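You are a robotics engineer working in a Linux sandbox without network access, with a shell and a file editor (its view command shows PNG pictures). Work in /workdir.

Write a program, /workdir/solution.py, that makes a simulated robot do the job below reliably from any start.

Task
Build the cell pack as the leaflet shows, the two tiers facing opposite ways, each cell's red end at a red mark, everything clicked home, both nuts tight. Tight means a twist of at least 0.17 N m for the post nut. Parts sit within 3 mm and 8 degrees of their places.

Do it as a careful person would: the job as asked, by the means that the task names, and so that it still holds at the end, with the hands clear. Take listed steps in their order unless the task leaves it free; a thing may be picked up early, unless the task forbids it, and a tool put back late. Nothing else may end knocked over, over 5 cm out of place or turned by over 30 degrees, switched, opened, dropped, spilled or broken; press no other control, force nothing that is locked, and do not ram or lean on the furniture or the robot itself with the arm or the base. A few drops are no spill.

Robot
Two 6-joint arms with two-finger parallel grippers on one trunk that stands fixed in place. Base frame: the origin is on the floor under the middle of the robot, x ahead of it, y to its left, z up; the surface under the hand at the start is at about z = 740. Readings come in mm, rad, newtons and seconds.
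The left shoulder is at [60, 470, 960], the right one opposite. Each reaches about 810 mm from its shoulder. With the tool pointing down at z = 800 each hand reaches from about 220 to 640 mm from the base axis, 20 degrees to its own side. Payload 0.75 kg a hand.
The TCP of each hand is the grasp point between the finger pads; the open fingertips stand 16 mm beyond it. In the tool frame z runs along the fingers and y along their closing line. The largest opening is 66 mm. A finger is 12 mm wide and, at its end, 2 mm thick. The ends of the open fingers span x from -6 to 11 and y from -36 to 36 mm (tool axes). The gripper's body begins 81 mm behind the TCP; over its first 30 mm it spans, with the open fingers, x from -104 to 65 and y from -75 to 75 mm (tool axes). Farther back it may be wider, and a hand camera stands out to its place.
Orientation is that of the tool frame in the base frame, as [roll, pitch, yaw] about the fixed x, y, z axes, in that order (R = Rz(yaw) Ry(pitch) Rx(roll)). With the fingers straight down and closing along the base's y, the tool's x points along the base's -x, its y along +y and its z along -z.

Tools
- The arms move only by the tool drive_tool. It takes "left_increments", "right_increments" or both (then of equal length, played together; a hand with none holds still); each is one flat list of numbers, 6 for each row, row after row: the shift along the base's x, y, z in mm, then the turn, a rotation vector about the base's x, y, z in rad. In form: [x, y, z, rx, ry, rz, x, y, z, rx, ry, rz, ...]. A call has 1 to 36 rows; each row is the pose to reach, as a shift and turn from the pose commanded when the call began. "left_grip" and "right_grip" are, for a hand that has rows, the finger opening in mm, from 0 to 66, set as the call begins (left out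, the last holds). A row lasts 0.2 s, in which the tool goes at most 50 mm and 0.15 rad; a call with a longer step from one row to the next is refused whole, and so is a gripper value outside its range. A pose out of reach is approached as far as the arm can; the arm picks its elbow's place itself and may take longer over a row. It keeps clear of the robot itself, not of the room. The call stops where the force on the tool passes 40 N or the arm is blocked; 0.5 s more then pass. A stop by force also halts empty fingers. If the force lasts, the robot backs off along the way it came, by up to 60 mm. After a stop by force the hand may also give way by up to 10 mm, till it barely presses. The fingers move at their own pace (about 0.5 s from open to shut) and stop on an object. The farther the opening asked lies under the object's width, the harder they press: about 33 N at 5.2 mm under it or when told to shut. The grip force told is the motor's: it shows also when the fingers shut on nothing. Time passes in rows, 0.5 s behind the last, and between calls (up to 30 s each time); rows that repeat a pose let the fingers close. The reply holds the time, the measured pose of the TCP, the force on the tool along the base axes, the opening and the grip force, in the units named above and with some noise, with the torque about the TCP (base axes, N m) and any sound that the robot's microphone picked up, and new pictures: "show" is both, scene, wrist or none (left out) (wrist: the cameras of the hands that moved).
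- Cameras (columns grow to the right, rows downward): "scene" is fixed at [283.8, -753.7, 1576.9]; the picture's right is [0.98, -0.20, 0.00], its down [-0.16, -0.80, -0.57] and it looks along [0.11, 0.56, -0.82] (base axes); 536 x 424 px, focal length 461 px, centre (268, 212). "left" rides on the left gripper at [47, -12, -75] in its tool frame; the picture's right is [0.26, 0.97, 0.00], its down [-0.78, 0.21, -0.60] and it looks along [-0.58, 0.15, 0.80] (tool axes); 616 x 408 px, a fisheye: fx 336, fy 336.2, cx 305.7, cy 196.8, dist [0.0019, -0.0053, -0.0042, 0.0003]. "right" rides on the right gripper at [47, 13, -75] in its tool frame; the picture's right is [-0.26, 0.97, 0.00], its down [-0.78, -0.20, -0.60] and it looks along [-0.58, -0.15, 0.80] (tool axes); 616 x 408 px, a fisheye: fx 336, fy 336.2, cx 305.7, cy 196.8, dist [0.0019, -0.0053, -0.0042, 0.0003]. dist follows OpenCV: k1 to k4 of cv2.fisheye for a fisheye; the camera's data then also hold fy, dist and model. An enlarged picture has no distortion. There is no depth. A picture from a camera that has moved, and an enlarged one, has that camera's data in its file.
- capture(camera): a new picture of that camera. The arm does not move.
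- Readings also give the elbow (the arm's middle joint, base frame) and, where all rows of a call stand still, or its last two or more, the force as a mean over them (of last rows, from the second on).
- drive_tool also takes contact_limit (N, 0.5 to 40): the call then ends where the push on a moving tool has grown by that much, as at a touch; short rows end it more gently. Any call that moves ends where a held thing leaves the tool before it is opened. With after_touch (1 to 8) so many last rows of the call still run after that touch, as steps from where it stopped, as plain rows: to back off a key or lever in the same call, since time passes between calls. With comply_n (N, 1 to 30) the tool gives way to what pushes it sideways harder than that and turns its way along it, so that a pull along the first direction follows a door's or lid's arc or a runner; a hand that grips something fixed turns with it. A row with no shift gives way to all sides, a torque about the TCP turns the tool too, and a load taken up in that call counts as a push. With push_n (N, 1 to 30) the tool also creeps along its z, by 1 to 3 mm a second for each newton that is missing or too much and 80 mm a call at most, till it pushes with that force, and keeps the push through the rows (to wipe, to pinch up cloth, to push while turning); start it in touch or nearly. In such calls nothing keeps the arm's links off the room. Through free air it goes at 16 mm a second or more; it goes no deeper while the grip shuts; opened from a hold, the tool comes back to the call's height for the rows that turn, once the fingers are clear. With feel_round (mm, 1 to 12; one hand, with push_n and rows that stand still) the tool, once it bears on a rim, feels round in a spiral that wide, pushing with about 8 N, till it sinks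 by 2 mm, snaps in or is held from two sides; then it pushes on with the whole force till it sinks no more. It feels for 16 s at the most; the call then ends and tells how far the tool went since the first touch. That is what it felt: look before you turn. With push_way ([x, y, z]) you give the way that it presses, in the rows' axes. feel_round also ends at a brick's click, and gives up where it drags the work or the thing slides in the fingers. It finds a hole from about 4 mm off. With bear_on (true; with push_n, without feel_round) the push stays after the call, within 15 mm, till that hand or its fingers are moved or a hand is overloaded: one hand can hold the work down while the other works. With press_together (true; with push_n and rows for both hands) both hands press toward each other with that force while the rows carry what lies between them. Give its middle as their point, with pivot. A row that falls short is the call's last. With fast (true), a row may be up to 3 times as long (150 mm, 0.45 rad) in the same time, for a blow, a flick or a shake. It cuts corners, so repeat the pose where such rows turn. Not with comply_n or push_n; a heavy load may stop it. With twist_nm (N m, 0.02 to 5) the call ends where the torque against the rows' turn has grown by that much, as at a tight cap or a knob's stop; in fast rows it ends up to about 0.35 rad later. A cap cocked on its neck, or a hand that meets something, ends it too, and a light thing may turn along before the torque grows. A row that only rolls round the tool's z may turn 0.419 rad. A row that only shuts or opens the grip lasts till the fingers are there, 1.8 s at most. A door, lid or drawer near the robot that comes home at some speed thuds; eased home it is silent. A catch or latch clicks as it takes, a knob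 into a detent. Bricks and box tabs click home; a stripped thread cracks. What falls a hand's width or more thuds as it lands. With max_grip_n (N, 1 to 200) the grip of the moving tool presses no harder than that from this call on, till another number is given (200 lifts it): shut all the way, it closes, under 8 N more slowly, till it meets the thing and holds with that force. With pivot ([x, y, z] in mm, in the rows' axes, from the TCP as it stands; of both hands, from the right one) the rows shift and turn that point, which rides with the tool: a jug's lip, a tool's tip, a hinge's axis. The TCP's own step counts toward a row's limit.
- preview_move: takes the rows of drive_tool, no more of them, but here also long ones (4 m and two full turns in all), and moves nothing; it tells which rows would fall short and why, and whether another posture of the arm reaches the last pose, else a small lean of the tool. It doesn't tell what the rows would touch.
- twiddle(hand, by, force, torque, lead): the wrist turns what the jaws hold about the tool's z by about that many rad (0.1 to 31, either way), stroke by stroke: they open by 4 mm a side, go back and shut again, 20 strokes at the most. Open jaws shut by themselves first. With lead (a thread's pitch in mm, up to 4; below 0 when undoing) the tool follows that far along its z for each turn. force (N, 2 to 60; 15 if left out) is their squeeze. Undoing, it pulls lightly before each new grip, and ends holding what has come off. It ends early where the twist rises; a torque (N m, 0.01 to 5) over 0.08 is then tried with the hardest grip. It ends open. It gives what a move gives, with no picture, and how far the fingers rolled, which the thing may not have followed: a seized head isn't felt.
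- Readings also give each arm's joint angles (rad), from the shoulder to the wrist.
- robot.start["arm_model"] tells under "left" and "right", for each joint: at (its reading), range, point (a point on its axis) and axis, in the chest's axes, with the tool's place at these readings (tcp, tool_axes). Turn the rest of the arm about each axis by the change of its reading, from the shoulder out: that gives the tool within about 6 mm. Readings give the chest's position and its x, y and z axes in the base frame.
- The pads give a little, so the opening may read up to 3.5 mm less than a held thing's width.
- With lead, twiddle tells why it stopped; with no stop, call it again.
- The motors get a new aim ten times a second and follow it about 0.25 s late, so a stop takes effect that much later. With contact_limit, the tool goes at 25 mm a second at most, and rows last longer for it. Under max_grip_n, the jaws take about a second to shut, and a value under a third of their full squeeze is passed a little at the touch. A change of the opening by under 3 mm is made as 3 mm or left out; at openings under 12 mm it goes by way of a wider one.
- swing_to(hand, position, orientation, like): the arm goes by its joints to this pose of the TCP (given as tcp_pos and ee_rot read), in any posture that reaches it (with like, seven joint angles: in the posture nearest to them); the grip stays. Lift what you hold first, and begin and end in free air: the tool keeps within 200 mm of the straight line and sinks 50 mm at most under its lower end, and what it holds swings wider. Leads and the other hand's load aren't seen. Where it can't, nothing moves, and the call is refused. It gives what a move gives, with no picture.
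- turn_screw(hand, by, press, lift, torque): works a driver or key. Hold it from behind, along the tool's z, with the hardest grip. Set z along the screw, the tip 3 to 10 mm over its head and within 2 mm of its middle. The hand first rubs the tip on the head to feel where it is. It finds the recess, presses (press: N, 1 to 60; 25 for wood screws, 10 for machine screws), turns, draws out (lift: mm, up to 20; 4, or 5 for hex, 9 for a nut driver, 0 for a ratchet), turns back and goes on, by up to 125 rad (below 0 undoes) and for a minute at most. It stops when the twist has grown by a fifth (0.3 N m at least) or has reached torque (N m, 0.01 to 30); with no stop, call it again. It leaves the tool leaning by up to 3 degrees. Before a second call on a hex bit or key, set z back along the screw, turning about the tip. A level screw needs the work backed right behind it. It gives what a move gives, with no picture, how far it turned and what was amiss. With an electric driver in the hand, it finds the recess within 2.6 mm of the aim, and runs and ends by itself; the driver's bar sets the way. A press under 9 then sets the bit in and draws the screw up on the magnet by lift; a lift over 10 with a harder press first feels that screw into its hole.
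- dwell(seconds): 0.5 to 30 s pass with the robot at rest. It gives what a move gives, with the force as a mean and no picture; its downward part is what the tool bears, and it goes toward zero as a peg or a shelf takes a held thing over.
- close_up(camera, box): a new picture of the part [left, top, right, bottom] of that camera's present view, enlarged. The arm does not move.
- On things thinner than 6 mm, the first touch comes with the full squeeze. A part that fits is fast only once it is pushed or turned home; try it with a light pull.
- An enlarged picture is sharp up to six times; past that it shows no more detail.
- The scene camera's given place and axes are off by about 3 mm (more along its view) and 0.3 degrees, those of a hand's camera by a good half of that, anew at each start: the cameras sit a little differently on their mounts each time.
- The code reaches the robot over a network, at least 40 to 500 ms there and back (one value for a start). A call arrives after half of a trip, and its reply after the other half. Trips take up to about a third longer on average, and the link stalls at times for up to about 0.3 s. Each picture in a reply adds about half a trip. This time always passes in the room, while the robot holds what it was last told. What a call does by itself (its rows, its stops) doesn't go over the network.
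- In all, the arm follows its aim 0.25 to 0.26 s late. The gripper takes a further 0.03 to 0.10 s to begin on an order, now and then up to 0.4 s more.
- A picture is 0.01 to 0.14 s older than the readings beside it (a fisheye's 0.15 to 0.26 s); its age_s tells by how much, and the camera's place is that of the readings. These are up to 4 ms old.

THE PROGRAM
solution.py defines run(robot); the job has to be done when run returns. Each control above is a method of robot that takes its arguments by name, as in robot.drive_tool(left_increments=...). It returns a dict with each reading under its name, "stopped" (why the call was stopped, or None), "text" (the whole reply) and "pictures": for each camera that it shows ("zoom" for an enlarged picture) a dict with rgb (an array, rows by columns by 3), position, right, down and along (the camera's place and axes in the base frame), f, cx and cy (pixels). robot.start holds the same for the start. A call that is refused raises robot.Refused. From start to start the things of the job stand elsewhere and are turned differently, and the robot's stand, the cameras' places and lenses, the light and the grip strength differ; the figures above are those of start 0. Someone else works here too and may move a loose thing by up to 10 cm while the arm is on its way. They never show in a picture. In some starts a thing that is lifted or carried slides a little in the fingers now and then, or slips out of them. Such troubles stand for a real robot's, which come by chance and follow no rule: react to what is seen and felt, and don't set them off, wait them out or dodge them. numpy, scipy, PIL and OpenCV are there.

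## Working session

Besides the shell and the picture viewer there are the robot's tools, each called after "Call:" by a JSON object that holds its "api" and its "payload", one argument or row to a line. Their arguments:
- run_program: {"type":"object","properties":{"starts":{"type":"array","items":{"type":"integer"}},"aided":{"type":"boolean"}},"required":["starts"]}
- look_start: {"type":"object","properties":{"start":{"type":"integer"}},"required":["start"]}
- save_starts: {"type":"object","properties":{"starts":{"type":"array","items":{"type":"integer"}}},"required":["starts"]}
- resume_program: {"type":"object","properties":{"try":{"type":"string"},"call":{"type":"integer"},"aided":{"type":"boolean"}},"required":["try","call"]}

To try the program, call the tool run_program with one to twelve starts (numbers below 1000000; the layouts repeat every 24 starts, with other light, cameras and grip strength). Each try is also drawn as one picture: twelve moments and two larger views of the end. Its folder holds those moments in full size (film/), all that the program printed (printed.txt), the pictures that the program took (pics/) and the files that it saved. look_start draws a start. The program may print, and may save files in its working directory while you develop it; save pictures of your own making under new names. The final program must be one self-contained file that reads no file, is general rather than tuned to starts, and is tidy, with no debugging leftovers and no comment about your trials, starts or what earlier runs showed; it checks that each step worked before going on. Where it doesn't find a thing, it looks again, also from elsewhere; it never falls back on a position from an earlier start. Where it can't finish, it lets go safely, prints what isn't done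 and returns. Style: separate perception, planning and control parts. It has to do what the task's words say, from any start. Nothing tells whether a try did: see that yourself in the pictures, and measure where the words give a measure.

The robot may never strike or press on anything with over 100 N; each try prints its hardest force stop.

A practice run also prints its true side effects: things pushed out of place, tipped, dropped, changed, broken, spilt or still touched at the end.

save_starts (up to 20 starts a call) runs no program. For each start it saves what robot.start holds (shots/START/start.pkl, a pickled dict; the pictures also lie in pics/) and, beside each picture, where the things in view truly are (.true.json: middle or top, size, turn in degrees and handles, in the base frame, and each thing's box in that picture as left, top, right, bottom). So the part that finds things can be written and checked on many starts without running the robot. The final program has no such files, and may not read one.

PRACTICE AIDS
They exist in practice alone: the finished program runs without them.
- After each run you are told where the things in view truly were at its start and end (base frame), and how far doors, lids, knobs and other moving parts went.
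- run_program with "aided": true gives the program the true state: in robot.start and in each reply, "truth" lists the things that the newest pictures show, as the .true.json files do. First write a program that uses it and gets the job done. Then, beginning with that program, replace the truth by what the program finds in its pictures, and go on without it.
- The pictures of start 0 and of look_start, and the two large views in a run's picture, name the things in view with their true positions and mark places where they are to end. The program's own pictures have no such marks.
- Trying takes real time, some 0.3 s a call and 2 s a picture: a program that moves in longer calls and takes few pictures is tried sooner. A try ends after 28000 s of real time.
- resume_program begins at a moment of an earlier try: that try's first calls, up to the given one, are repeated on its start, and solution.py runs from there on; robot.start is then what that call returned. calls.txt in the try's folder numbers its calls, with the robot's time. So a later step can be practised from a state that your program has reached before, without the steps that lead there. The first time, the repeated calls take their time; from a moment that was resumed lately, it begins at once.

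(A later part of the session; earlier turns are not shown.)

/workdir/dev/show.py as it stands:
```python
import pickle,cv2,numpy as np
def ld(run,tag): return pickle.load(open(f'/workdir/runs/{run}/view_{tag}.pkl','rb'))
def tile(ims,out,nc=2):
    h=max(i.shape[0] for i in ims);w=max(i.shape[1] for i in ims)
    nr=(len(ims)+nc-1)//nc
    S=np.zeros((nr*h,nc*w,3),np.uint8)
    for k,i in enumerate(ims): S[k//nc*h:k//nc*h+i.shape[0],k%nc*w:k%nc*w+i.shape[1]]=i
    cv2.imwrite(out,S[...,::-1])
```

```bash
cd /workdir; cat src/e_world.py src/f_find.py
```

```text
# =====================================================================================
# What is known of the room
# =====================================================================================

class Thing:
    """A part and its pose. It has a `seat` once it is in the pack, and a `landmark` while it serves the calibration."""

    def __init__(self, kind, place):
        self.kind, self.place = kind, place
        self.landmark, self.seat, self.held, self.evidence = None, None, False, 0.0

    @property
    def loose(self):
        return not (self.seat or self.held)

    @property
    def middle(self):
        return apply(self.place, self.kind.shape[0].middle)


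class Relief:
    """The heights of the room's surfaces on a grid of 1 mm."""

    CORNER, SIZE = np.array([140, -800]), np.array([630, 1600])
    # For the fingertips, the shanks and the hand's body: the least room beside and under them, and what is ample.
    TIGHT, AMPLE, TRAVEL = ((1, 0.2), (3, 1), (11, 4)), ((4, 0.2), (7, 5), (20, 12)), ((14, 14), (16, 14), (24, 14))

    def __init__(self, bodies):
        self.layers = {0: np.zeros(self.SIZE, np.float32)}
        for solids, place in bodies:
            for solid in solids:
                self.add(solid, place)

    def add(self, solid, place):
        outline = apply(place, solid.points)[:, :2] - self.CORNER
        low, high = (np.clip(v, 0, self.SIZE).astype(int) for v in (np.ceil(outline.min(0)), outline.max(0) + 1))
        xs, ys = (np.arange(low[k], high[k], dtype=np.float32) + self.CORNER[k] - np.float32(place[k, 3]) for k in (0, 1))
        top, bottom = np.float32(np.inf), np.float32(-np.inf)
        for (a, b, c), d in zip(solid.planes[:, :3] @ place[:3, :3].T, solid.planes[:, 3]):
            level = np.add.outer(np.float32(a) * xs + np.float32(d), np.float32(b) * ys) / np.float32(-c if abs(c) > 1e-5 else -1e-5)
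            top, bottom = (top, np.maximum(bottom, level)) if c < -1e-5 else (np.minimum(top, level), bottom)
        window = self.layers[0][low[0]:high[0], low[1]:high[1]]
        np.maximum(window, np.where(top >= bottom, top + np.float32(place[2, 3]), 0), out=window)

    def height(self, points, radius=0):
        """The highest surface within a radius of each point, or with a radius below 0 the lowest."""
        if radius not in self.layers:
            spread = cv2.dilate if radius > 0 else cv2.erode
            self.layers[radius] = spread(self.layers[0], np.ones((2 * abs(radius) + 1,) * 2, np.uint8))
        rows, columns = (np.clip(points[..., k] - (self.CORNER[k] - 0.5), 0, self.SIZE[k] - 1).astype(np.intp) for k in (0, 1))
        return self.layers[radius][rows, columns]

    def room(self, tools, clouds, margins):
        """For each pose of the tool, by how much the clouds of points on it could sink before one lacks its margins."""
        least = np.full(len(tools), np.inf)
        for cloud, (beside, under) in zip(clouds, margins):
            for k in range(0, len(tools), 200):
                some = tools[k:k + 200].astype(np.float32)
                points = cloud.astype(np.float32) @ some[:, :3, :3].transpose(0, 2, 1) + some[:, None, :3, 3]
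                least[k:k + 200] = np.minimum(least[k:k + 200], (points[..., 2] - self.height(points, beside)).min(1) - under)
        return least


class World:
    def __init__(self):
        self.things = []
        self.unseen = [([box((150, 770), (-800, 800), (TABLE_Z, 822), GROUND)], np.eye(4))]

    def add(self, kind, place):
        self.things.append(Thing(kind, place))
        return self.things[-1]

    def all(self, kind):
        return [thing for thing in self.things if thing.kind is kind]

    def the(self, kind):
        return next(iter(self.all(kind)), None)

    def loose(self, kind):
        return [thing for thing in self.all(kind) if thing.loose]

    def complete(self):
        return all(len(self.all(kind)) >= count for kind, count in STOCK.items())

    def pack(self):
        """The base and all that has been put into it."""
        return [self.the(BASE)] + [thing for thing in self.things if thing.seat]

    def move_pack(self, place):
        for thing in self.pack():
            thing.place = place @ thing.seat.home if thing.seat else place

    def bodies(self, without=()):
        return [(thing.kind.shape, thing.place) for thing in self.things if thing not in without]

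    def relief(self, without=(), reserved=()):
        return Relief(self.bodies(without) + self.unseen + list(reserved) + [(STAND_SHAPE, np.eye(4))]
                      + [(SURROUNDINGS, mat.place) for mat in self.all(MAT)])


# =====================================================================================
# Perception: finding the parts
# =====================================================================================

class HandPicture(Picture):
    """A picture of a hand's camera, whose pose follows the arm's calibration."""

    def __init__(self, data, arm, q, gap):
        super().__init__(data)
        self.arm, self.q, self.gap = arm, q, gap
        self.recalibrate()

    def recalibrate(self):
        self.tool = self.arm.true_pose(self.q)
        self.camera = self.tool @ self.arm.mount()
        self.screens = [(finger_shape(self.gap), inv(self.arm.mount()))]


class Finder:
    """Keeps the world and the arms' calibration in step with the pictures."""

    def __init__(self, world, arms):
        self.world, self.calibration = world, Calibration(arms)

    def sight_fingers(self, picture):
        """Learn from the fingertips in a picture how the camera sits on the hand."""
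        picture.screens = []
        fit = fit_shape([picture], fingertip_shape(picture.gap), picture.tool, [2, 2, 2, 0.004, 0.004, 0.004], spacing=4)
        if fit.share > 0.5:
            fit.place, turn = inv(picture.tool) @ fit.place, np.kron(np.eye(2), picture.tool[:3, :3])
            fit.information = turn.T @ fit.information @ turn
            self.calibration.add_sighting(picture.arm, None, picture.arm.mount(), fit, None)
            self.calibration.solve(1)
        picture.recalibrate()

    def fit_level(self, picture, thing, reach=None):
        """Fit one of the large level parts, where it is expected or within a reach (along x and y) of that."""
        shape, others, guesses = thing.kind.shape, self.world.bodies(without=[thing]), [thing.place]
        if reach is not None:
            top = thing.place[2, 3] + {DECK: 7, HOLDER: TIER, BASE: HOLDER_Z}[thing.kind]
            strips = int(reach[1] / 70) + 1
            guesses = [search_shape(picture, shape, shift(y=reach[1] * (2 * k + 1 - strips) / strips) @ thing.place, top, (70, 125),
                                    (reach[0], reach[1] / strips), np.arange(-1, 2) * 3 * DEG, 2.0)[1] for k in range(strips)]
        fits = [fit_shape([picture], shape, guess, [10, 10, 10, 0.07, 0.07, 0.07], others, 4 if reach is None else 6) for guess in guesses]
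        best = max(fits, key=lambda fit: fit.share * min(fit.count, 100))
        best = fit_shape([picture], shape, best.place, [10, 10, 10, 0.07, 0.07, 0.07], others, 2)
        return best if best.share > 0.6 and best.count > 60 else None

    def sight(self, picture, thing, reach=None):
        """Measure a large level part and improve the calibration by it. Returns its pose as this picture has it, or None."""
        fit = self.fit_level(picture, thing, reach)
        if fit is None:
            return None
        seen = inv(picture.camera) @ fit.place
        if thing.landmark is None:
            thing.landmark = self.calibration.add_place(flat(*fit.place[:2, 3], thing.place[2, 3], heading(fit.place[:, 0])))
        self.calibration.add_sighting(picture.arm, picture.q, picture.camera, fit, thing.landmark)
        self.calibration.solve(2)
        for other in self.world.things:
            if other.landmark is not None:
                other.place = self.calibration.places[other.landmark]
        picture.recalibrate()
        return picture.camera @ seen

    def ground(self, points):
        """The level of the mat or the table under points."""
        x, y, _ = np.moveaxis(apply(inv(self.world.the(MAT).place), points), -1, 0)
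        return np.where((MAT_SPAN[0][0] < x) & (x < MAT_SPAN[0][1]) & (np.abs(y) < MAT_SPAN[1][1]), MAT_Z, TABLE_Z)[()]

    def on_table(self, points, margin=0):
        x, y, _ = np.moveaxis(apply(inv(self.world.the(MAT).place), points), -1, 0)
        return (x > TABLE_SPAN[0][0] - margin) & (x < MAT_SPAN[0][1]) & (np.abs(y) < TABLE_SPAN[1][1]) & ((y > -440) | (x < -20))

    def neighbours(self, point, without=()):
        """The bodies that may hide something at a point or lie behind it."""
        return [(thing.kind.shape, thing.place) for thing in self.world.things if thing not in without
                and thing.kind is not COVER and np.linalg.norm(thing.middle - point) < 80 + thing.kind.shape[0].radius]

    def refit(self, picture, kind, place, without=(), reach=3.0, height_doubt=1.0):
        """Fit a small part near a pose. The fit's share is lessened where the part's tint is missing."""
        others = self.neighbours(place[:3, 3], without)
        fit = fit_shape([picture], kind.shape, place, [5, 5, height_doubt, 0.15, 0.15, 0.15], others, reach, spacing=5)
        fit.share *= min(1.0, 1.3 * self.tinted_share(picture, kind, fit.place, others)[0])
        return fit

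    def measure(self, picture, thing):
        """Fit a small part in an enlarged picture, which also tells its height and how it leans."""
        def fitted(place):
            for reach in (4, 1.5):
                fit = self.refit(picture, kind, self.grounded(picture, kind, place), [thing], reach, 4)
                place = fit.place
            return fit

        def variants(place, steps):
            middle = apply(place, kind.shape[0].middle)
            return [shift(*middle + step[:3]) @ spin(step[3:]) @ shift(*-middle) @ place for step in steps]

        def best_of(places):
            return max(map(fitted, places), key=lambda fit: fit.share)

        kind, sight = thing.kind, thing.middle - picture.camera[:3, 3]
        steps = np.vstack([np.r_[sight * 8 / sight[2], 0, 0, 0], np.eye(6)[3:] * 0.45])
        best = fitted(thing.place)
        if best.share < kind.convincing + 0.1 and kind.tints:
            best = best_of([best.place, self.identify(picture, kind, picture.pixels(thing.middle), [thing]).place])
        for _ in range(3):
            if kind in (YELLOW_FUSE, GREEN_FUSE):
                best = best_of([best.place] + variants(best.place, [np.r_[0, 0, 0, np.pi * best.place[:3, 0]]]))
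            if best.share > kind.convincing + 0.1:
                break
            before, best = best, best_of([best.place] + variants(best.place, np.vstack([steps, -steps])))
            if best.share < before.share + 0.03:
                break
        return best

    def grounded(self, picture, kind, place):
        """A pose moved along the line of sight till the part neither floats nor lies under the ground."""
        points, sight = apply(place, kind.skin), place[:3, 3] - picture.camera[:3, 3]
        above = (points[:, 2] - self.ground(points)).min()
        return shift(*sight * (np.clip(above, -2, 4) - above) / sight[2]) @ place

    def tinted_share(self, picture, kind, place, others):
        """Of each coloured piece of a part, the least share that has its tint where it shows, and the least share that shows."""
        view, tinted, showing = inv(picture.camera), 1.0, 1.0
        for solid, core, tint in zip(kind.shape, kind.cores, kind.tints):
            pixels = picture.pixels(apply(place, core))
            rays = picture.rays(pixels)
            depth, colour, _ = cast([(kind.shape, view @ place)], rays)
            shows = picture.inside(pixels, 3) & (cast(picture.screens + [(solids, view @ at) for solids, at in others], rays)[0] > depth - 3)
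            own, showing = shows & (colour == solid.colour).all(1), min(showing, shows.mean())
            if own.mean() > 0.25:
                tinted = min(tinted, float(tints(picture.sample(pixels[own], picture.rgb)[None])[..., tint].mean()))
        return tinted, showing

    def identify(self, picture, kind, pixel, without=()):
        """The best fit of a kind of part to the patch of colour at a pixel."""
        ground = self.ground(picture.on_level(pixel, MAT_Z + 10))
        point = picture.on_level(pixel, ground + 10)
        nearby = [body for body in self.neighbours(point, without) if body[0] is not MAT.shape]
        size, fits = kind.shape[0].radius + 14, []
        for rest in kind.rests:
            yaws = [0] if kind is NUT else np.arange(0, 360, 15) * DEG
            guess = search_shape(picture, kind.shape, shift(*point[:2], ground) @ rest, ground + 10, (size, size), (22, 22), yaws, 1.5, nearby)[1]
            middle = apply(guess, kind.shape[0].middle)
            for turn in (0,) if kind in (NUT, CELL) else (0, np.pi):
                fits.append(self.refit(picture, kind, flat(*middle, turn) @ shift(*-middle) @ guess, without))
                fits[-1].share *= 1 if rest is kind.rests[0] else 0.9
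        best = max(fits, key=lambda fit: fit.share)
        return self.refit(picture, kind, best.place, without, 1.5)

    def recheck(self, picture, thing):
        """A new fit of a known small part, or None if too little of it shows."""
        if picture.scale(thing.middle) < 0.9 or self.tinted_share(picture, thing.kind, thing.place, self.neighbours(thing.middle, [thing]))[1] < 0.6:
            return None
        fit = self.refit(picture, thing.kind, thing.place, [thing])
        if fit.share < 0.7:
            again = self.refit(picture, thing.kind, self.refit(picture, thing.kind, thing.place, [thing], 8.0).place, [thing])
            fit = again if again.share > fit.share else fit
        return fit

    def crowded(self, kind, place):
        """Whether a part would be inside another one."""
        return any(solid.distance(apply(inv(at) @ place, kind.cores[0])).min() < 0
                   for solids, at in self.neighbours(place[:3, 3]) if solids is not MAT.shape for solid in solids)

    def discover(self, picture, free):
        """Yield the kind and fit of each coloured part that lies on the free pixels."""
        tint = tints(picture.rgb)
        pixels = np.argwhere(free & (tint.max(2) > 0.5))[:, ::-1]
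        points = picture.on_level(pixels, MAT_Z + 5)
        usable = pixels[picture.clear(pixels) & self.on_table(points, 30) & (np.linalg.norm(points - picture.camera[:3, 3], axis=1) < 380)]
        free = np.zeros_like(free)
        free[usable[:, 1], usable[:, 0]] = True
        for kinds in ((CELL,), (PLUG,), (GREEN_FUSE,), (YELLOW_FUSE, NUT)):
            while True:
                _, labels, sizes, middles = cv2.connectedComponentsWithStats((free & (tint[..., kinds[0].tints[0]] > 0.5)).astype(np.uint8))
                k = 1 + sizes[1:, 4].argmax() if len(sizes) > 1 else 0
                if not k or sizes[k, 4] < (300 if CELL in kinds else 110) * picture.scale(picture.on_level(middles[k], MAT_Z)) ** 2:
                    break
                fit, kind = max(((self.identify(picture, kind, middles[k]), kind) for kind in kinds), key=lambda pair: pair[0].share)
                covered = picture.silhouette(kind.shape, fit.place, 3.0)
                if fit.share > 0.55 and self.tinted_share(picture, kind, fit.place, [])[1] > 0.6 and (covered & (labels == k)).any():
                    yield kind, fit
                    free &= ~covered
                else:
                    free &= labels != k

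    def scan(self, picture):
        """Refit the coloured loose parts that a picture shows, add those that are new and forget those that are gone."""
        world, free, doubtful = self.world, np.ones((picture.height, picture.width), bool), []
        for thing in list(world.things):
            fit = self.recheck(picture, thing) if thing.kind.tints and thing.loose else None
            if fit is not None and fit.share < 0.5:
                doubtful.append(thing)
                world.things.remove(thing)
            elif thing.kind not in (MAT, COVER):
                free &= ~picture.silhouette(thing.kind.shape, thing.place if fit is None else fit.place, 3.0)
                if fit is not None and fit.share * fit.count > 0.7 * thing.evidence:
                    thing.place, thing.evidence = fit.place, fit.share * fit.count
        for kind, fit in self.discover(picture, free):
            if not self.crowded(kind, fit.place):
                same = [old for old in doubtful if old.kind is kind and np.linalg.norm(old.place[:3, 3] - fit.place[:3, 3]) < 30]
                thing = doubtful.pop(doubtful.index(same[0])) if same else Thing(kind, fit.place)
                thing.place, thing.evidence = fit.place, fit.share * fit.count
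                world.things.append(thing)
        for thing in doubtful:
            if not self.crowded(thing.kind, thing.place) and self.tinted_share(picture, thing.kind, thing.place, self.neighbours(thing.middle))[0] > 0.3:
                world.things.append(thing)

    def track_pack(self, picture, reach=4.0):
        """Measure where the pack stands. Returns whether it was found."""
        pack = self.world.pack()
        shape = BASE.shape + [solid for thing in pack[1:] if thing.kind is not COVER for solid in thing.seat.shape]
        others, place = self.world.bodies(without=pack), pack[0].place
        fit = Fit(flat(*place[:2, 3], MAT_Z, heading(place[:, 0])))
        for limit, spread in ((reach, [5, 5, 1, 0.005, 0.005, 0.03]), (1.5, [2, 2, 2, 0.01, 0.01, 0.02])):
            fit = fit_shape([picture], shape, fit.place, spread, others, limit)
        if fit.share > 0.5 and fit.count > 40:
            self.world.move_pack(fit.place)
            return True
        return False

    def fit_held(self, picture, thing):
        """Fit the part that is between the fingers: it can only have slid and turned in their plane."""
        others, axes, best = self.neighbours(thing.middle, [thing]), picture.tool[:3, :3], Fit(thing.place)
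        for slid, turned in ((0, 0), (4, 0), (8, 0), (2, 0.2), (2, -0.2)):
            about = shift(*apply(picture.tool, TIP))
            fit = Fit(shift(z=-slid) @ about @ spin(axes[:, 1] * turned) @ inv(about) @ thing.place)
            for reach in (4, 1.5):
                fit = fit_shape([picture], thing.kind.shape, fit.place, [2, 1, 1, 0.03, 0.1, 0.03], others, reach, 5, axes)
            best = max(best, fit, key=lambda one: one.share)
            if best.share > thing.kind.convincing + 0.1:
                break
        return best

    def fit_seated(self, picture, thing, above=0.0):
        """Fit a part that is in its seat or about a height above it. Returns the fit, and the part's pose in the seat's frame."""
        home, others = self.world.the(BASE).place @ thing.seat.home, self.neighbours(thing.middle, [thing])
        fits = [fit_shape([picture], thing.kind.shape, shift(z=z) @ home, [0.3, 0.3, 4, 0.02, 0.02, 0.01], others, 2.5, 5)
                for z in {0.0, above / 2, above}]
        best = max(fits, key=lambda fit: fit.share)
        return best, inv(home) @ best.place

    def open_side(self, picture, cover):
        """Light through the cover's open side crosses one wall only. Returns how much bluer it is through its top than through its foot."""
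        view, (width, length, height) = inv(picture.camera), COVER_SIZE
        pixels = corners(np.arange(0, picture.width, 4), np.arange(0, picture.height, 4), [0])[:, :2]
        rays, rgb = picture.rays(pixels), picture.sample(pixels, cv2.blur(picture.rgb, (5, 5))) + 1.0
        behind = cast(picture.screens + [(solids, view @ at) for solids, at in self.world.bodies([cover])], rays)[1]

        def through(solids):
            return np.isfinite(cast([(solids, view @ cover.place)], rays)[0])

        def face(z, inset):
            return through([mark(around(0, width - inset), around(0, length - inset), z, SMOKE)])

        blue = np.full(len(pixels), np.nan)
        for ground in (MAT_BLUE, WOOD):
            over = (behind == ground).all(1)
            if (over & ~through(COVER.shape)).sum() > 100:
                tint = np.log(rgb[:, 2] / rgb[:, 0])
                blue[over] = tint[over] - np.median(tint[over & ~through(COVER.shape)])
        foot, top = (blue[face(z, 6) & ~face(height - z, 0) & np.isfinite(blue)] for z in (0, height))
        squarely = abs(unit(cover.middle - picture.camera[:3, 3]) @ cover.place[:3, 2])
        return ramp(squarely, 0.25, 0.5) * (np.quantile(top, 0.75) - np.quantile(foot, 0.75)) if min(len(foot), len(top)) > 40 else 0.0

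    def search_cover(self, pictures, middle, reach):
        """The likeliest poses of the clear cover within a reach of a point: where its top's and its foot's outlines show together."""
        step, mat, masks = 1.5, self.world.the(MAT), []
        xs, ys = (middle[k] + np.arange(-reach[k] - 50, reach[k] + 50, step) for k in (0, 1))
        for picture in pictures:
            pixels = np.stack(np.meshgrid(np.arange(0, picture.width, 4), np.arange(0, picture.height, 4)), -1)
            shown = picture.clear(pixels) & self.on_table(picture.on_level(pixels, TABLE_Z), -4)
            shown = cv2.erode(cv2.resize(shown.astype(np.uint8), (picture.width, picture.height)), np.ones((9, 9), np.uint8)) > 0
            for thing in self.world.things:
                if thing.kind is not COVER:
                    shown &= ~picture.silhouette(thing.kind.shape[2:] if thing is mat else thing.kind.shape, thing.place, 3.5)
            masks.append(shown)

        @lru_cache(maxsize=None)
        def field(level):
            grid = np.stack(np.broadcast_arrays(xs[:, None], ys, level), -1)
            fields, worths = zip(*(edge_field(picture, shown, grid) for picture, shown in zip(pictures, masks)))
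            return sum(fields) / (sum(worths) + 0.7)[..., None]

        found = []
        for rest in COVER.rests[:2] + COVER.rests[3:]:
            sizes = np.abs(rest[:3, :3]) @ COVER_SIZE
            for ground in (MAT_Z, TABLE_Z):
                both, best = field(ground + sizes[2]) + 0.7 * field(ground), (-1, None)
                for yaw in np.arange(0, 180, 4) * DEG:
                    template = outline_template(sizes[:2], yaw, step)
                    match = sum(cv2.filter2D(both[..., k], -1, template[..., k], borderType=cv2.BORDER_CONSTANT) for k in (0, 1))
                    row, column = np.unravel_index(match.argmax(), match.shape)
                    if match[row, column] > best[0]:
                        best = float(match[row, column]), flat(xs[row], ys[column], ground, yaw) @ rest
                found.append(best)
        return sorted(found, key=lambda pair: -pair[0])
```

```bash
cd /workdir; cat src/g_plan.py
```

```text
# =====================================================================================
# Planning
# =====================================================================================

HOVER = 35.0
ROW_SHIFT, ROW_TURN = 40.0, 0.135


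def leaning(yaw, tilt=0.0, towards=0.0):
    """The tool's orientation: turned about the vertical, then tilted to point towards a heading."""
    return rot(np.array([np.sin(towards), -np.cos(towards), 0]) * tilt) @ rot(EZ * yaw) @ DOWN


ORIENTATIONS = np.array([leaning(yaw * DEG, tilt * DEG, towards * DEG) for yaw in range(0, 360, 15)
                         for tilt in range(0, 51, 10) for towards in range(0, 360 if tilt else 1, 30)])


def plan_view(arm, relief, target, wish, distance):
    """Joint angles that bring a point well into the camera's picture, with the tool turned about as wished."""
    camera, off_axis = arm.given_mount[:3, 3], 24 * DEG
    sight = unit(np.array([-np.sin(off_axis), -camera[1] / 150, np.cos(off_axis)]))
    unlike = np.arccos(np.clip((np.einsum('nij,ij->n', ORIENTATIONS, wish) - 1) / 2, -1, 1)) \
        + 2 * np.arccos(np.clip(ORIENTATIONS[:, :, 2] @ wish[:, 2], -1, 1))
    for far in distance * np.array([1, 1.25, 1.6, 2]):
        tools = poses(target - ORIENTATIONS @ (camera + far * sight), ORIENTATIONS)
        reached = np.flatnonzero(arm.slack(arm.joints(tools, 1)) > 0.08)
        best = reached[np.argsort(unlike[reached])[:150]]
        free = best[relief.room(tools[best], hand_cloud(WIDEST, WIDEST), Relief.TRAVEL) > 10]
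        if len(free):
            return arm.joints(tools[free[0]])
    return None


def plan_transit(arm, relief, start, goal, gaps, load=None):
    """Joint angles from start to goal, raised on the way so that the hand and its load (points on the tool) pass over everything."""
    plain = np.linspace(start, goal, 41)
    tools = arm.true_pose(plain)
    clouds = list(hand_cloud(*gaps))
    if load is not None:
        clouds[0] = np.vstack([clouds[0], load])
    lack = np.maximum(-relief.room(tools, clouds, Relief.TRAVEL), 0)
    run = np.linalg.norm(np.diff(tools[:, :3, 3], axis=0), axis=1) + 100 * np.abs(np.diff(plain[:, 3:], axis=0)).max(1)
    run = np.r_[0, np.cumsum(run)]
    tools[:, 2, 3] += (lack - 0.5 * np.abs(run - run[:, None])).max(1)
    raised = np.clip(plain + wrap(arm.joints(tools) - plain), JOINT_LOW, JOINT_HIGH)
    return np.vstack([start, raised, goal])


def paced(arm, path, pace=1.0):
    """A path cut into rows, at a share of the greatest speed, starting and ending gently."""
    tools = arm.read_pose(path)
    steps = np.array([between(a, b) for a, b in zip(tools, tools[1:])])
    effort = np.maximum(np.linalg.norm(steps[:, :3], axis=1) / ROW_SHIFT, np.linalg.norm(steps[:, 3:], axis=1) / ROW_TURN)
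    effort = np.r_[0, np.cumsum(effort + 1e-6)]
    counts = np.arange(1, int(effort[-1] / pace / 0.93) + 4)
    speeds = np.minimum(1, np.minimum(0.4 * counts, 0.3 * counts[::-1] - 0.15))
    return np.stack([np.interp(np.cumsum(speeds) / speeds.sum() * effort[-1], effort, joint) for joint in path.T], 1)


LEANS = np.arange(-45, 46, 7.5) * DEG
GOOD_ENOUGH = 3.0


def raised(places, height):
    return shift(z=height) @ places


@lru_cache(maxsize=None)
def grasps_of(kind):
    """The ways to hold a part: the tool's poses in its frame, the widths between the fingers, and how poor each hold is."""
    grasps = []
    for grip in kind.grips:
        for flip, lean, spot, depth in product((0, np.pi), LEANS, grip.spots, grip.depths):
            turn, tip = rot(EY * lean) @ rot(EZ * flip) @ DOWN, np.array([spot, 0, 5 * abs(np.sin(lean)) - depth])
            grasps.append((grip.frame @ pose(tip - turn @ [grip.centre, 0, TIP[2]], turn), grip.width,
                           0.02 * abs(spot) + 0.15 * (grip.depths[0] - depth)))
    return [np.array(column) for column in zip(*grasps)]


def reach_costs(arm, tools, rise=HOVER):
    """How awkward each pose of the tool is for the arm and its camera; inf where the arm can't come down to it."""
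    tilt = np.arccos(np.clip(-tools[:, 2, 2], -1, 1))
    costs, some = np.full(len(tools), np.inf), np.flatnonzero(tilt < 68 * DEG)
    low, high = arm.joints(tools[some], 1), arm.joints(raised(tools[some], rise), 1)
    slack = np.minimum(arm.slack(low), arm.slack(high)) - (np.abs(low - high).max(1) > 1)
    grazing = np.arccos(np.clip(tools[some, 2, :3] @ unit(arm.given_mount[:3, 3] - TIP), -1, 1))
    costs[some] = np.where(slack > 0.03, tilt[some] ** 2 + 2 * ramp(slack, 0.35, 0) ** 2 + ramp(grazing, 45 * DEG, 90 * DEG), np.inf)
    return costs


class Stances:
    """For each grasp of a part at a pose, with one arm: its cost, the best twin of that pose, the fingers' opening and the lift needed.

    The fingers open by one of `spreads` (mm, cost) beyond the part's width; the part may stay up to `give` above the pose.
    """

    PICKING, PUTTING = ((12, 0.0), (6, 0.8)), ((3.5, 0.0),)

    def __init__(self, arm, relief, kind, place, spreads, give=0.0, rise=HOVER, wanted=True):
        grasps, widths, _ = grasps_of(kind)
        twins = place @ kind.twins
        twin, grasp = np.nonzero(np.broadcast_to(wanted, (len(twins), len(grasps))))
        tools = twins[twin] @ grasps[grasp]
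        reach = reach_costs(arm, tools, rise) + 3 * tools[:, 2, 1] ** 2
        table = np.full((len(spreads), len(twins), len(grasps), 2), np.inf)
        for width, (k, (spread, penalty)) in product(set(widths), enumerate(spreads)):
            some = np.flatnonzero(np.isfinite(reach) & (widths[grasp] == width))
            clouds = hand_cloud(width, width + spread)
            lift = np.maximum(-relief.room(tools[some], clouds, Relief.TIGHT), 0)
            some, lift = some[lift <= give], lift[lift <= give]
            cramped = np.clip(-relief.room(tools[some], clouds, Relief.AMPLE) - lift, 0, 10)
            table[k, twin[some], grasp[some]] = np.stack([reach[some] + penalty + 0.15 * cramped + 0.15 * lift, lift], 1)
        spread, twin = np.divmod(table[..., 0].reshape(-1, len(grasps)).argmin(0), len(twins))
        self.arm, self.kind, self.twins, self.openings = arm, kind, kind.twins[twin], widths + np.array(spreads)[spread, 0]
        self.costs, self.lifts = table[spread, twin, np.arange(len(grasps))].T
        self.place = place


class Transfer:
    """The best way for one arm to take a part from one stance to another."""

    def __init__(self, pick, put):
        grasps, widths, flaws = grasps_of(pick.kind)
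        costs = pick.costs + put.costs + flaws
        k = costs.argmin()
        self.arm, self.cost, self.number, self.grasp, self.width = pick.arm, costs[k], k, grasps[k], widths[k]
        self.pick_twin, self.opening, self.goal, self.put_twin = pick.twins[k], pick.openings[k], put.place, put.twins[k]
        self.seat = None


def cheapest(plans):
    return min((plan for plan in plans if plan is not None and np.isfinite(plan.cost)), key=lambda plan: plan.cost, default=None)


def pick_stances(arms, relief, thing):
    return [Stances(arm, relief, thing.kind, thing.place, Stances.PICKING, give=1.0) for arm in arms]


def seat_stances(arms, relief, seat, pack):
    upright = np.abs(grasps_of(NUT)[0][:, 2, 2]) > 0.999 if seat.kind is NUT else True
    return [Stances(arm, relief, seat.kind, pack @ seat.home, Stances.PUTTING, seat.give + 1.0, seat.entry + 25, upright) for arm in arms]


def free_places(relief, kind, rests, near, count):
    """Poses in which a part can rest on level ground with room round it, at a number of spots near a point."""
    spots = corners(np.arange(282, 583, 12), np.arange(-600, 601, 12), [0])
    spots[:, 2] = relief.height(spots)
    spots = spots[np.isin(spots[:, 2].round(), (MAT_Z, TABLE_Z))]
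    spots, places = spots[np.argsort(np.linalg.norm(spots[:, :2] - near[:2], axis=1))], []
    for rest in rests:
        turned = poses(np.zeros(3), turns(2, np.arange(0, 360 if kind is not NUT else 1, 30) * DEG))
        feet = thinned(apply(rest, kind.skin) * [1, 1, 0], 10) @ turned[:, :3, :3].transpose(0, 2, 1)
        fits = np.stack([(relief.height(spots[:, None] + foot, 18).max(1) < spots[:, 2] + 0.5)
                         & (relief.height(spots[:, None] + 0.6 * foot, -8).min(1) > spots[:, 2] - 0.5) for foot in feet], 1)
        for _ in range(count):
            left = np.flatnonzero(fits.any(1))
            if len(left):
                k = left[fits[left[:8]].sum(1).argmax()]
                places += list(shift(*spots[k]) @ turned[fits[k]] @ rest)
                fits[np.linalg.norm(spots - spots[k], axis=1) < 55] = False
    return places


def plan_stopover(picks, puts, relief, kind):
    """The first of two transfers that take a part to its seat by way of a free place."""
    plans = []
    for place in free_places(relief, kind, kind.rests, np.array([370, 0]), 7):
        first = cheapest(Transfer(pick, Stances(pick.arm, relief, kind, place, Stances.PICKING[:1], 1.0, wanted=np.isfinite(pick.costs)))
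                         for pick in picks if np.isfinite(pick.costs).any())
        second = first and cheapest(Transfer(Stances(put.arm, relief, kind, place, Stances.PICKING[:1], 1.0, wanted=np.isfinite(put.costs)), put)
                                    for put in puts if np.isfinite(put.costs).any())
        if second:
            first.cost += second.cost
            plans.append(first)
    return cheapest(plans)


def plan_removal(picks, relief, thing):
    """A transfer of a part to a free place nearby."""
    plans = []
    for place in free_places(relief, thing.kind, thing.kind.rests, thing.middle, 5):
        plan = cheapest(Transfer(pick, Stances(pick.arm, relief, thing.kind, place, Stances.PICKING[:1], 1.0, wanted=np.isfinite(pick.costs)))
                        for pick in picks if np.isfinite(pick.costs).any())
        if plan:
            step = between(thing.place @ plan.pick_twin, place @ plan.put_twin)
            plan.cost += np.linalg.norm(step[:3]) / 300 + 0.3 * np.linalg.norm(step[3:])
            plans.append(plan)
    return cheapest(plans)


def swept_by_base(start, goal, margin):
    """The room that the base takes on its way to a goal, with a margin there."""
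    plate = corners(*PLATE_SPAN, (-40, 40))
    return Solid(np.vstack([apply(start, plate), apply(goal, plate + margin * np.sign(plate) * [1, 1, 0])]), GROUND)


def plan_workplace(arms, world):
    """Where to slide the base so that each post is well within reach of an upright hand, and what is in the way of that."""
    base, mat, deck = (world.the(kind) for kind in (BASE, MAT, DECK))
    fixed = np.vstack([apply(mat.place, skin(MAT.shape[2:], 4.0)), apply(deck.place @ shift(y=8), DECK.skin)])
    movable = [(thing, apply(thing.place, thing.kind.skin)) for thing in world.things if thing not in (base, mat, deck)]
    choices = []
    for x, y in product(np.arange(430, 531, 2.5), range(-48, 49, 6)):
        goal = flat(x, y, MAT_Z, heading(mat.place[:, 0]))
        tools = [pose(apply(goal, (0, arm.sign * POST_Y, POST_TOP + 15)), DOWN) for arm in arms]
        slack = min(arm.joints(tool, 1)[2] - JOINT_LOW[2] for arm, tool in zip(arms, tools))
        spare = swept_by_base(base.place, goal, 0).distance(fixed).min() if slack > -0.2 else 0
        if spare > 0:
            narrow, wide = swept_by_base(base.place, goal, 10), swept_by_base(base.place, goal, 20)
            in_way = [thing for thing, points in movable if (narrow if thing.kind is HOLDER else wide).distance(points).min() < 2]
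            choices.append((len(in_way) + 5 * (max(0.45 - slack, 0) / 0.45) ** 2 + 0.5 * ramp(spare, 5, 0) + abs(y) / 40, goal, in_way))
    return min(choices, key=lambda choice: choice[0])[1:] if choices else (None, [])


def plan_push(arm, relief, top, gap, now):
    """The tool's pose in which the fingertips best bear on the point `top`, whose y is their closing line."""
    tools = []
    for flip, lean in product((0, np.pi), LEANS):
        turn = rot(EY * lean) @ rot(EZ * flip) @ DOWN
        corner = TIP + 5 * EX * np.sign(-turn[2, 0]) * (abs(lean) > 0.01)
        tools.append(top @ pose(-turn @ corner, turn))
    tools = np.array(tools)
    costs = reach_costs(arm, tools, 25) + [0.4 * np.linalg.norm(between(now, tool)[3:]) for tool in tools]
    costs[relief.room(raised(tools, 3), hand_cloud(gap, gap)[1:], Relief.TIGHT[1:]) < 0] = np.inf
    return tools[costs.argmin()] if np.isfinite(costs.min()) else None
```

```bash
cd /workdir; cut -c7-200 runs/035*/log.txt | grep -v 'text\|checkp\|unstead' | tail -80; sed -n 1,50p dev/lib.py; cat dev/v.py
```

```text
c358 approach r nut(407 -170 762 y0 e24) cost 0.18 tilts 1 0 w 22.50 34.50 to right nut
c364   measure nut 0.59 149 [-0.26 -0.52  0.81 -1.3   0.29 -3.06]
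c364   seen [-0.42 -1.01  0.89 -1.65  0.5  -3.06] ok
c367   grasp miss [ 0.23  1.61  2.47  0.2  -0.18 -0.05] gap 22.50 33.60
c374   held 0.79 164 [-0.01  0.11  1.38  0.01 -0.21 -0.17]
c375   pack True [-0.22  0.71  0.06  0.06  0.17 -0.13] [491.59   9.41 750.36]
c380   held 0.78 165 [ 0.   -0.05  0.05  0.04  0.   -0.22]
c381   pack True [-0.09  0.16  0.02 -0.02 -0.01  0.05] [491.51   9.57 750.38]
c386   align 1.99 -> 0.19 in 5, above 15.9
c387   sink 20.91 [ -2.59  -1.67 -17.75] F [-17.9, -15.9, 2.1]
c387   entered 0.79 5.56 entry 7.40
c395   pack True [ 0.48  0.06  0.36  0.19  0.09 -0.14] [491.98   9.63 750.75]
c396   seated nut 0.76 217 [-0.42 -0.21  5.39  0.33 -0.5   0.  ]
c409   pack True [-1.06 -0.85  0.07 -0.05  0.05 -0.21] [490.92   8.79 750.82]
c410   seated nut 0.73 217 [-0.42 -0.26  4.4   0.29 -0.63  0.02]
c422   pack True [ 1.07 -2.08 -0.81 -0.29  0.03 -0.18] [492.    6.7 750. ]
c423   seated nut 0.53 155 [-0.18 -0.4   2.7   2.41 -1.06 -0.01]
c435   pack True [ 0.02 -1.21  0.59  0.18 -0.03  0.09] [492.01   5.49 750.6 ]
c436   seated nut 0.63 188 [-0.39 -0.28  2.42  0.79 -0.82  0.01]
c448   pack True [ 0.05 -0.46  0.16 -0.15  0.06 -0.08] [492.07   5.03 750.76]
c449   seated nut 0.72 211 [-0.27 -0.33  1.64  0.75 -0.55 -0.01]
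c461   pack True [-0.3   0.1  -0.13  0.08 -0.17 -0.05] [491.77   5.13 750.63]
c462   seated nut 0.71 211 [-0.21 -0.27  1.06  0.6  -0.31  0.02]
c474   pack True [-1.02 -0.94  0.27  0.21 -0.09 -0.73] [490.74   4.19 750.9 ]
c475   seated nut 0.74 209 [-0.12 -0.19  0.5   0.15 -0.15  0.  ]
c483 STOPPED drive_tool stopped in row 11 (right hand): the torque grew by the amount asked; the commanded pose is now the measured on
c487   pack True [ 0.09  0.01 -0.12  0.    0.05  0.06] [490.83   4.2  750.78]
c488   seated nut 0.67 200 [-0.18 -0.15  0.24  0.07 -0.17  0.02]
c500   twist 0.28
c504   pack True [-0.06 -0.11  0.04 -0.07  0.02  0.09] [490.77   4.09 750.82]
c505   seated nut 0.65 152 [-0.13 -0.1   0.26 -0.09 -0.22  0.01]
c505 approach l yell(377 258 754 y-97 e66) cost 2.01 tilts 38 53 w 28.80 40.80 to yellow fuse
import sys,glob;sys.path.insert(0,'/workdir/dev')
from show import *
for f in sorted(glob.glob('/workdir/src/*.py')): exec(compile(open(f).read(),f,'exec'))
np.set_printoptions(precision=2,suppress=True,linewidth=160)
_s=open('/workdir/dev/fitmodel.py').read();exec(_s[_s.index('def overlay'):])
def repic(d,arm=None,gap=66):
    p=Picture.__new__(Picture);p.__dict__.update(d);p._channels=None;p.screens=[(finger_shape(gap),inv(arm.mount()))] if arm else []
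    return p
def load_x1(run):
    LOG,SAVE,E,P=pickle.load(open(f'/workdir/runs/{run}/x1.pkl','rb'));A={};pics=[]
    for s in E: A[s]=Arm(s,E[s][1]);A[s].errors=E[s][0]
    for s,q,g,d in SAVE:
        if s in A: p=repic(d,A[s],g);p.camera=A[s].true_pose(p.q)@A[s].mount();pics.append(p)
    return A,pics,P
def topview(pics,frame,xs,ys,z,step):
    X,Y=np.meshgrid(np.arange(xs[1],xs[0],-step),np.arange(ys[1],ys[0],-step),indexing='ij');W=apply(frame,np.stack([X,Y,0*X+z],-1))
    out=np.zeros(X.shape+(3,),np.uint8);best=np.zeros(X.shape)
    for p in pics:
        px=p.pixels(W);d=p.camera[:3,3]-W;r=np.linalg.norm(d,axis=-1);sc=(d[...,2]/r)**4/r*p.clear(px)*p.focal[0]
        m=sc>best;out[m]=p.sample(px,p.rgb)[m];best[m]=sc[m]
    for x in range(int(np.ceil(xs[0]/50))*50,int(xs[1]),50): cv2.putText(out,str(x),(0,int((xs[1]-x)/step)+4),0,.4,(255,0,255));out[int((xs[1]-x)/step),::6]=(255,0,255)
    for y in range(int(np.ceil(ys[0]/50))*50,int(ys[1]),50): cv2.putText(out,str(y),(int((ys[1]-y)/step),10),0,.4,(255,0,255));out[::6,min(int((ys[1]-y)/step),out.shape[1]-1)]=(255,0,255)
    return out
KINDS={k.name:k for k in (MAT,BASE,HOLDER,DECK,CELL,NUT,YELLOW_FUSE,GREEN_FUSE,PLUG,COVER)}
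SEATS={s.name:s for s in LOWER_CELLS+UPPER_CELLS+NUT_SEATS+FUSE_SEATS+[HOLDER_SEAT,DECK_SEAT,COVER_SEAT,PLUG_SEAT]}
def mkworld(ts):
    w=World();w.unseen=[]
    for n,p,m in ts: w.add(KINDS[n],p).seat=SEATS.get(m)
    return w
def loadrun(run,final=True):
    run=glob.glob(f'/workdir/runs/{run}*')[0];D=pickle.load(open(run+'/dev.pkl','rb'));A={};pics=[]
    for s,(e,g) in D['arms'].items(): A[s]=Arm(s,g);A[s].errors=e
    F=[f for f in sorted(glob.glob(run+'/pics/*.png'),key=lambda f:int(f.split('/')[-1].split('_')[0])) if '/000_' not in f]
    for k,d in enumerate(D['pics']):
        p=HandPicture.__new__(HandPicture);p.__dict__.update(d);p._channels=None
        if final: p.arm=A[d['side']]
        else: p.arm=Arm(d['side'],d['given']);p.arm.errors=d['errors']
        p.rgb=cv2.imdecode(d['png'],1) if 'png' in d else cv2.imread(F[k])[...,::-1].copy()
        p.recalibrate();pics.append(p)
    return A,pics,mkworld(D['world'])
def truth_of(run,when='start'):
    pass
def draw(p,W,scale=1,skip=()):
    im=cv2.resize(p.rgb,None,fx=scale,fy=scale,interpolation=cv2.INTER_CUBIC) if scale!=1 else p.rgb.copy();v=inv(p.camera)
    for t in W.things:
        if t.kind is MAT or t.kind in skip: continue
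        pts,n,ch=visible_edges(p,t.kind.shape,v@t.place,p.screens,5)
        for u in (p.project(apply(v@t.place,pts))+.5)*scale-.5: cv2.circle(im,tuple(np.round(u*16).astype(int)),10,(255,0,255) if t.kind is NUT else (0,0,255),-1,cv2.LINE_AA,4)
    return im
def desc(t): return '%s(%.0f %.0f %.0f y%.0f e%.0f)'%(t.kind.name[:4],*t.middle,heading(t.place[:,0 if t.kind in(CELL,NUT,BASE,HOLDER,DECK,MAT) else 1])/DEG,t.evidence)
# usage: v.py run call [call...]  : pictures (nearest at or before call; -1 = last) with the world as believed right after
exec(open('/workdir/dev/lib.py').read())
ims=[];raw='raw' in sys.argv;a=[x for x in sys.argv[1:] if x!='raw']
for x in a:
    if '_' in x or x[0]=='0': A,pics,W=loadrun(x,False);continue
    k=len(pics)+int(x) if int(x)<0 else max(i for i,p in enumerate(pics) if p.number<=int(x))
    p=pics[k];w=mkworld(pics[k+1].world) if k+1<len(pics) and pics[k+1].number==p.number+1 else mkworld(p.world)
    s=616/p.width if p.dist is not None else 408/p.height
    im=cv2.resize(p.rgb,None,fx=s,fy=s,interpolation=cv2.INTER_AREA) if raw else draw(p,w,s)
    cv2.putText(im,str(p.number),(5,20),0,.6,(255,0,255),2);ims.append(im)
tile(ims,'v/a.png',min(len(ims),3 if max(i.shape[1] for i in ims)<500 else 2))
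```

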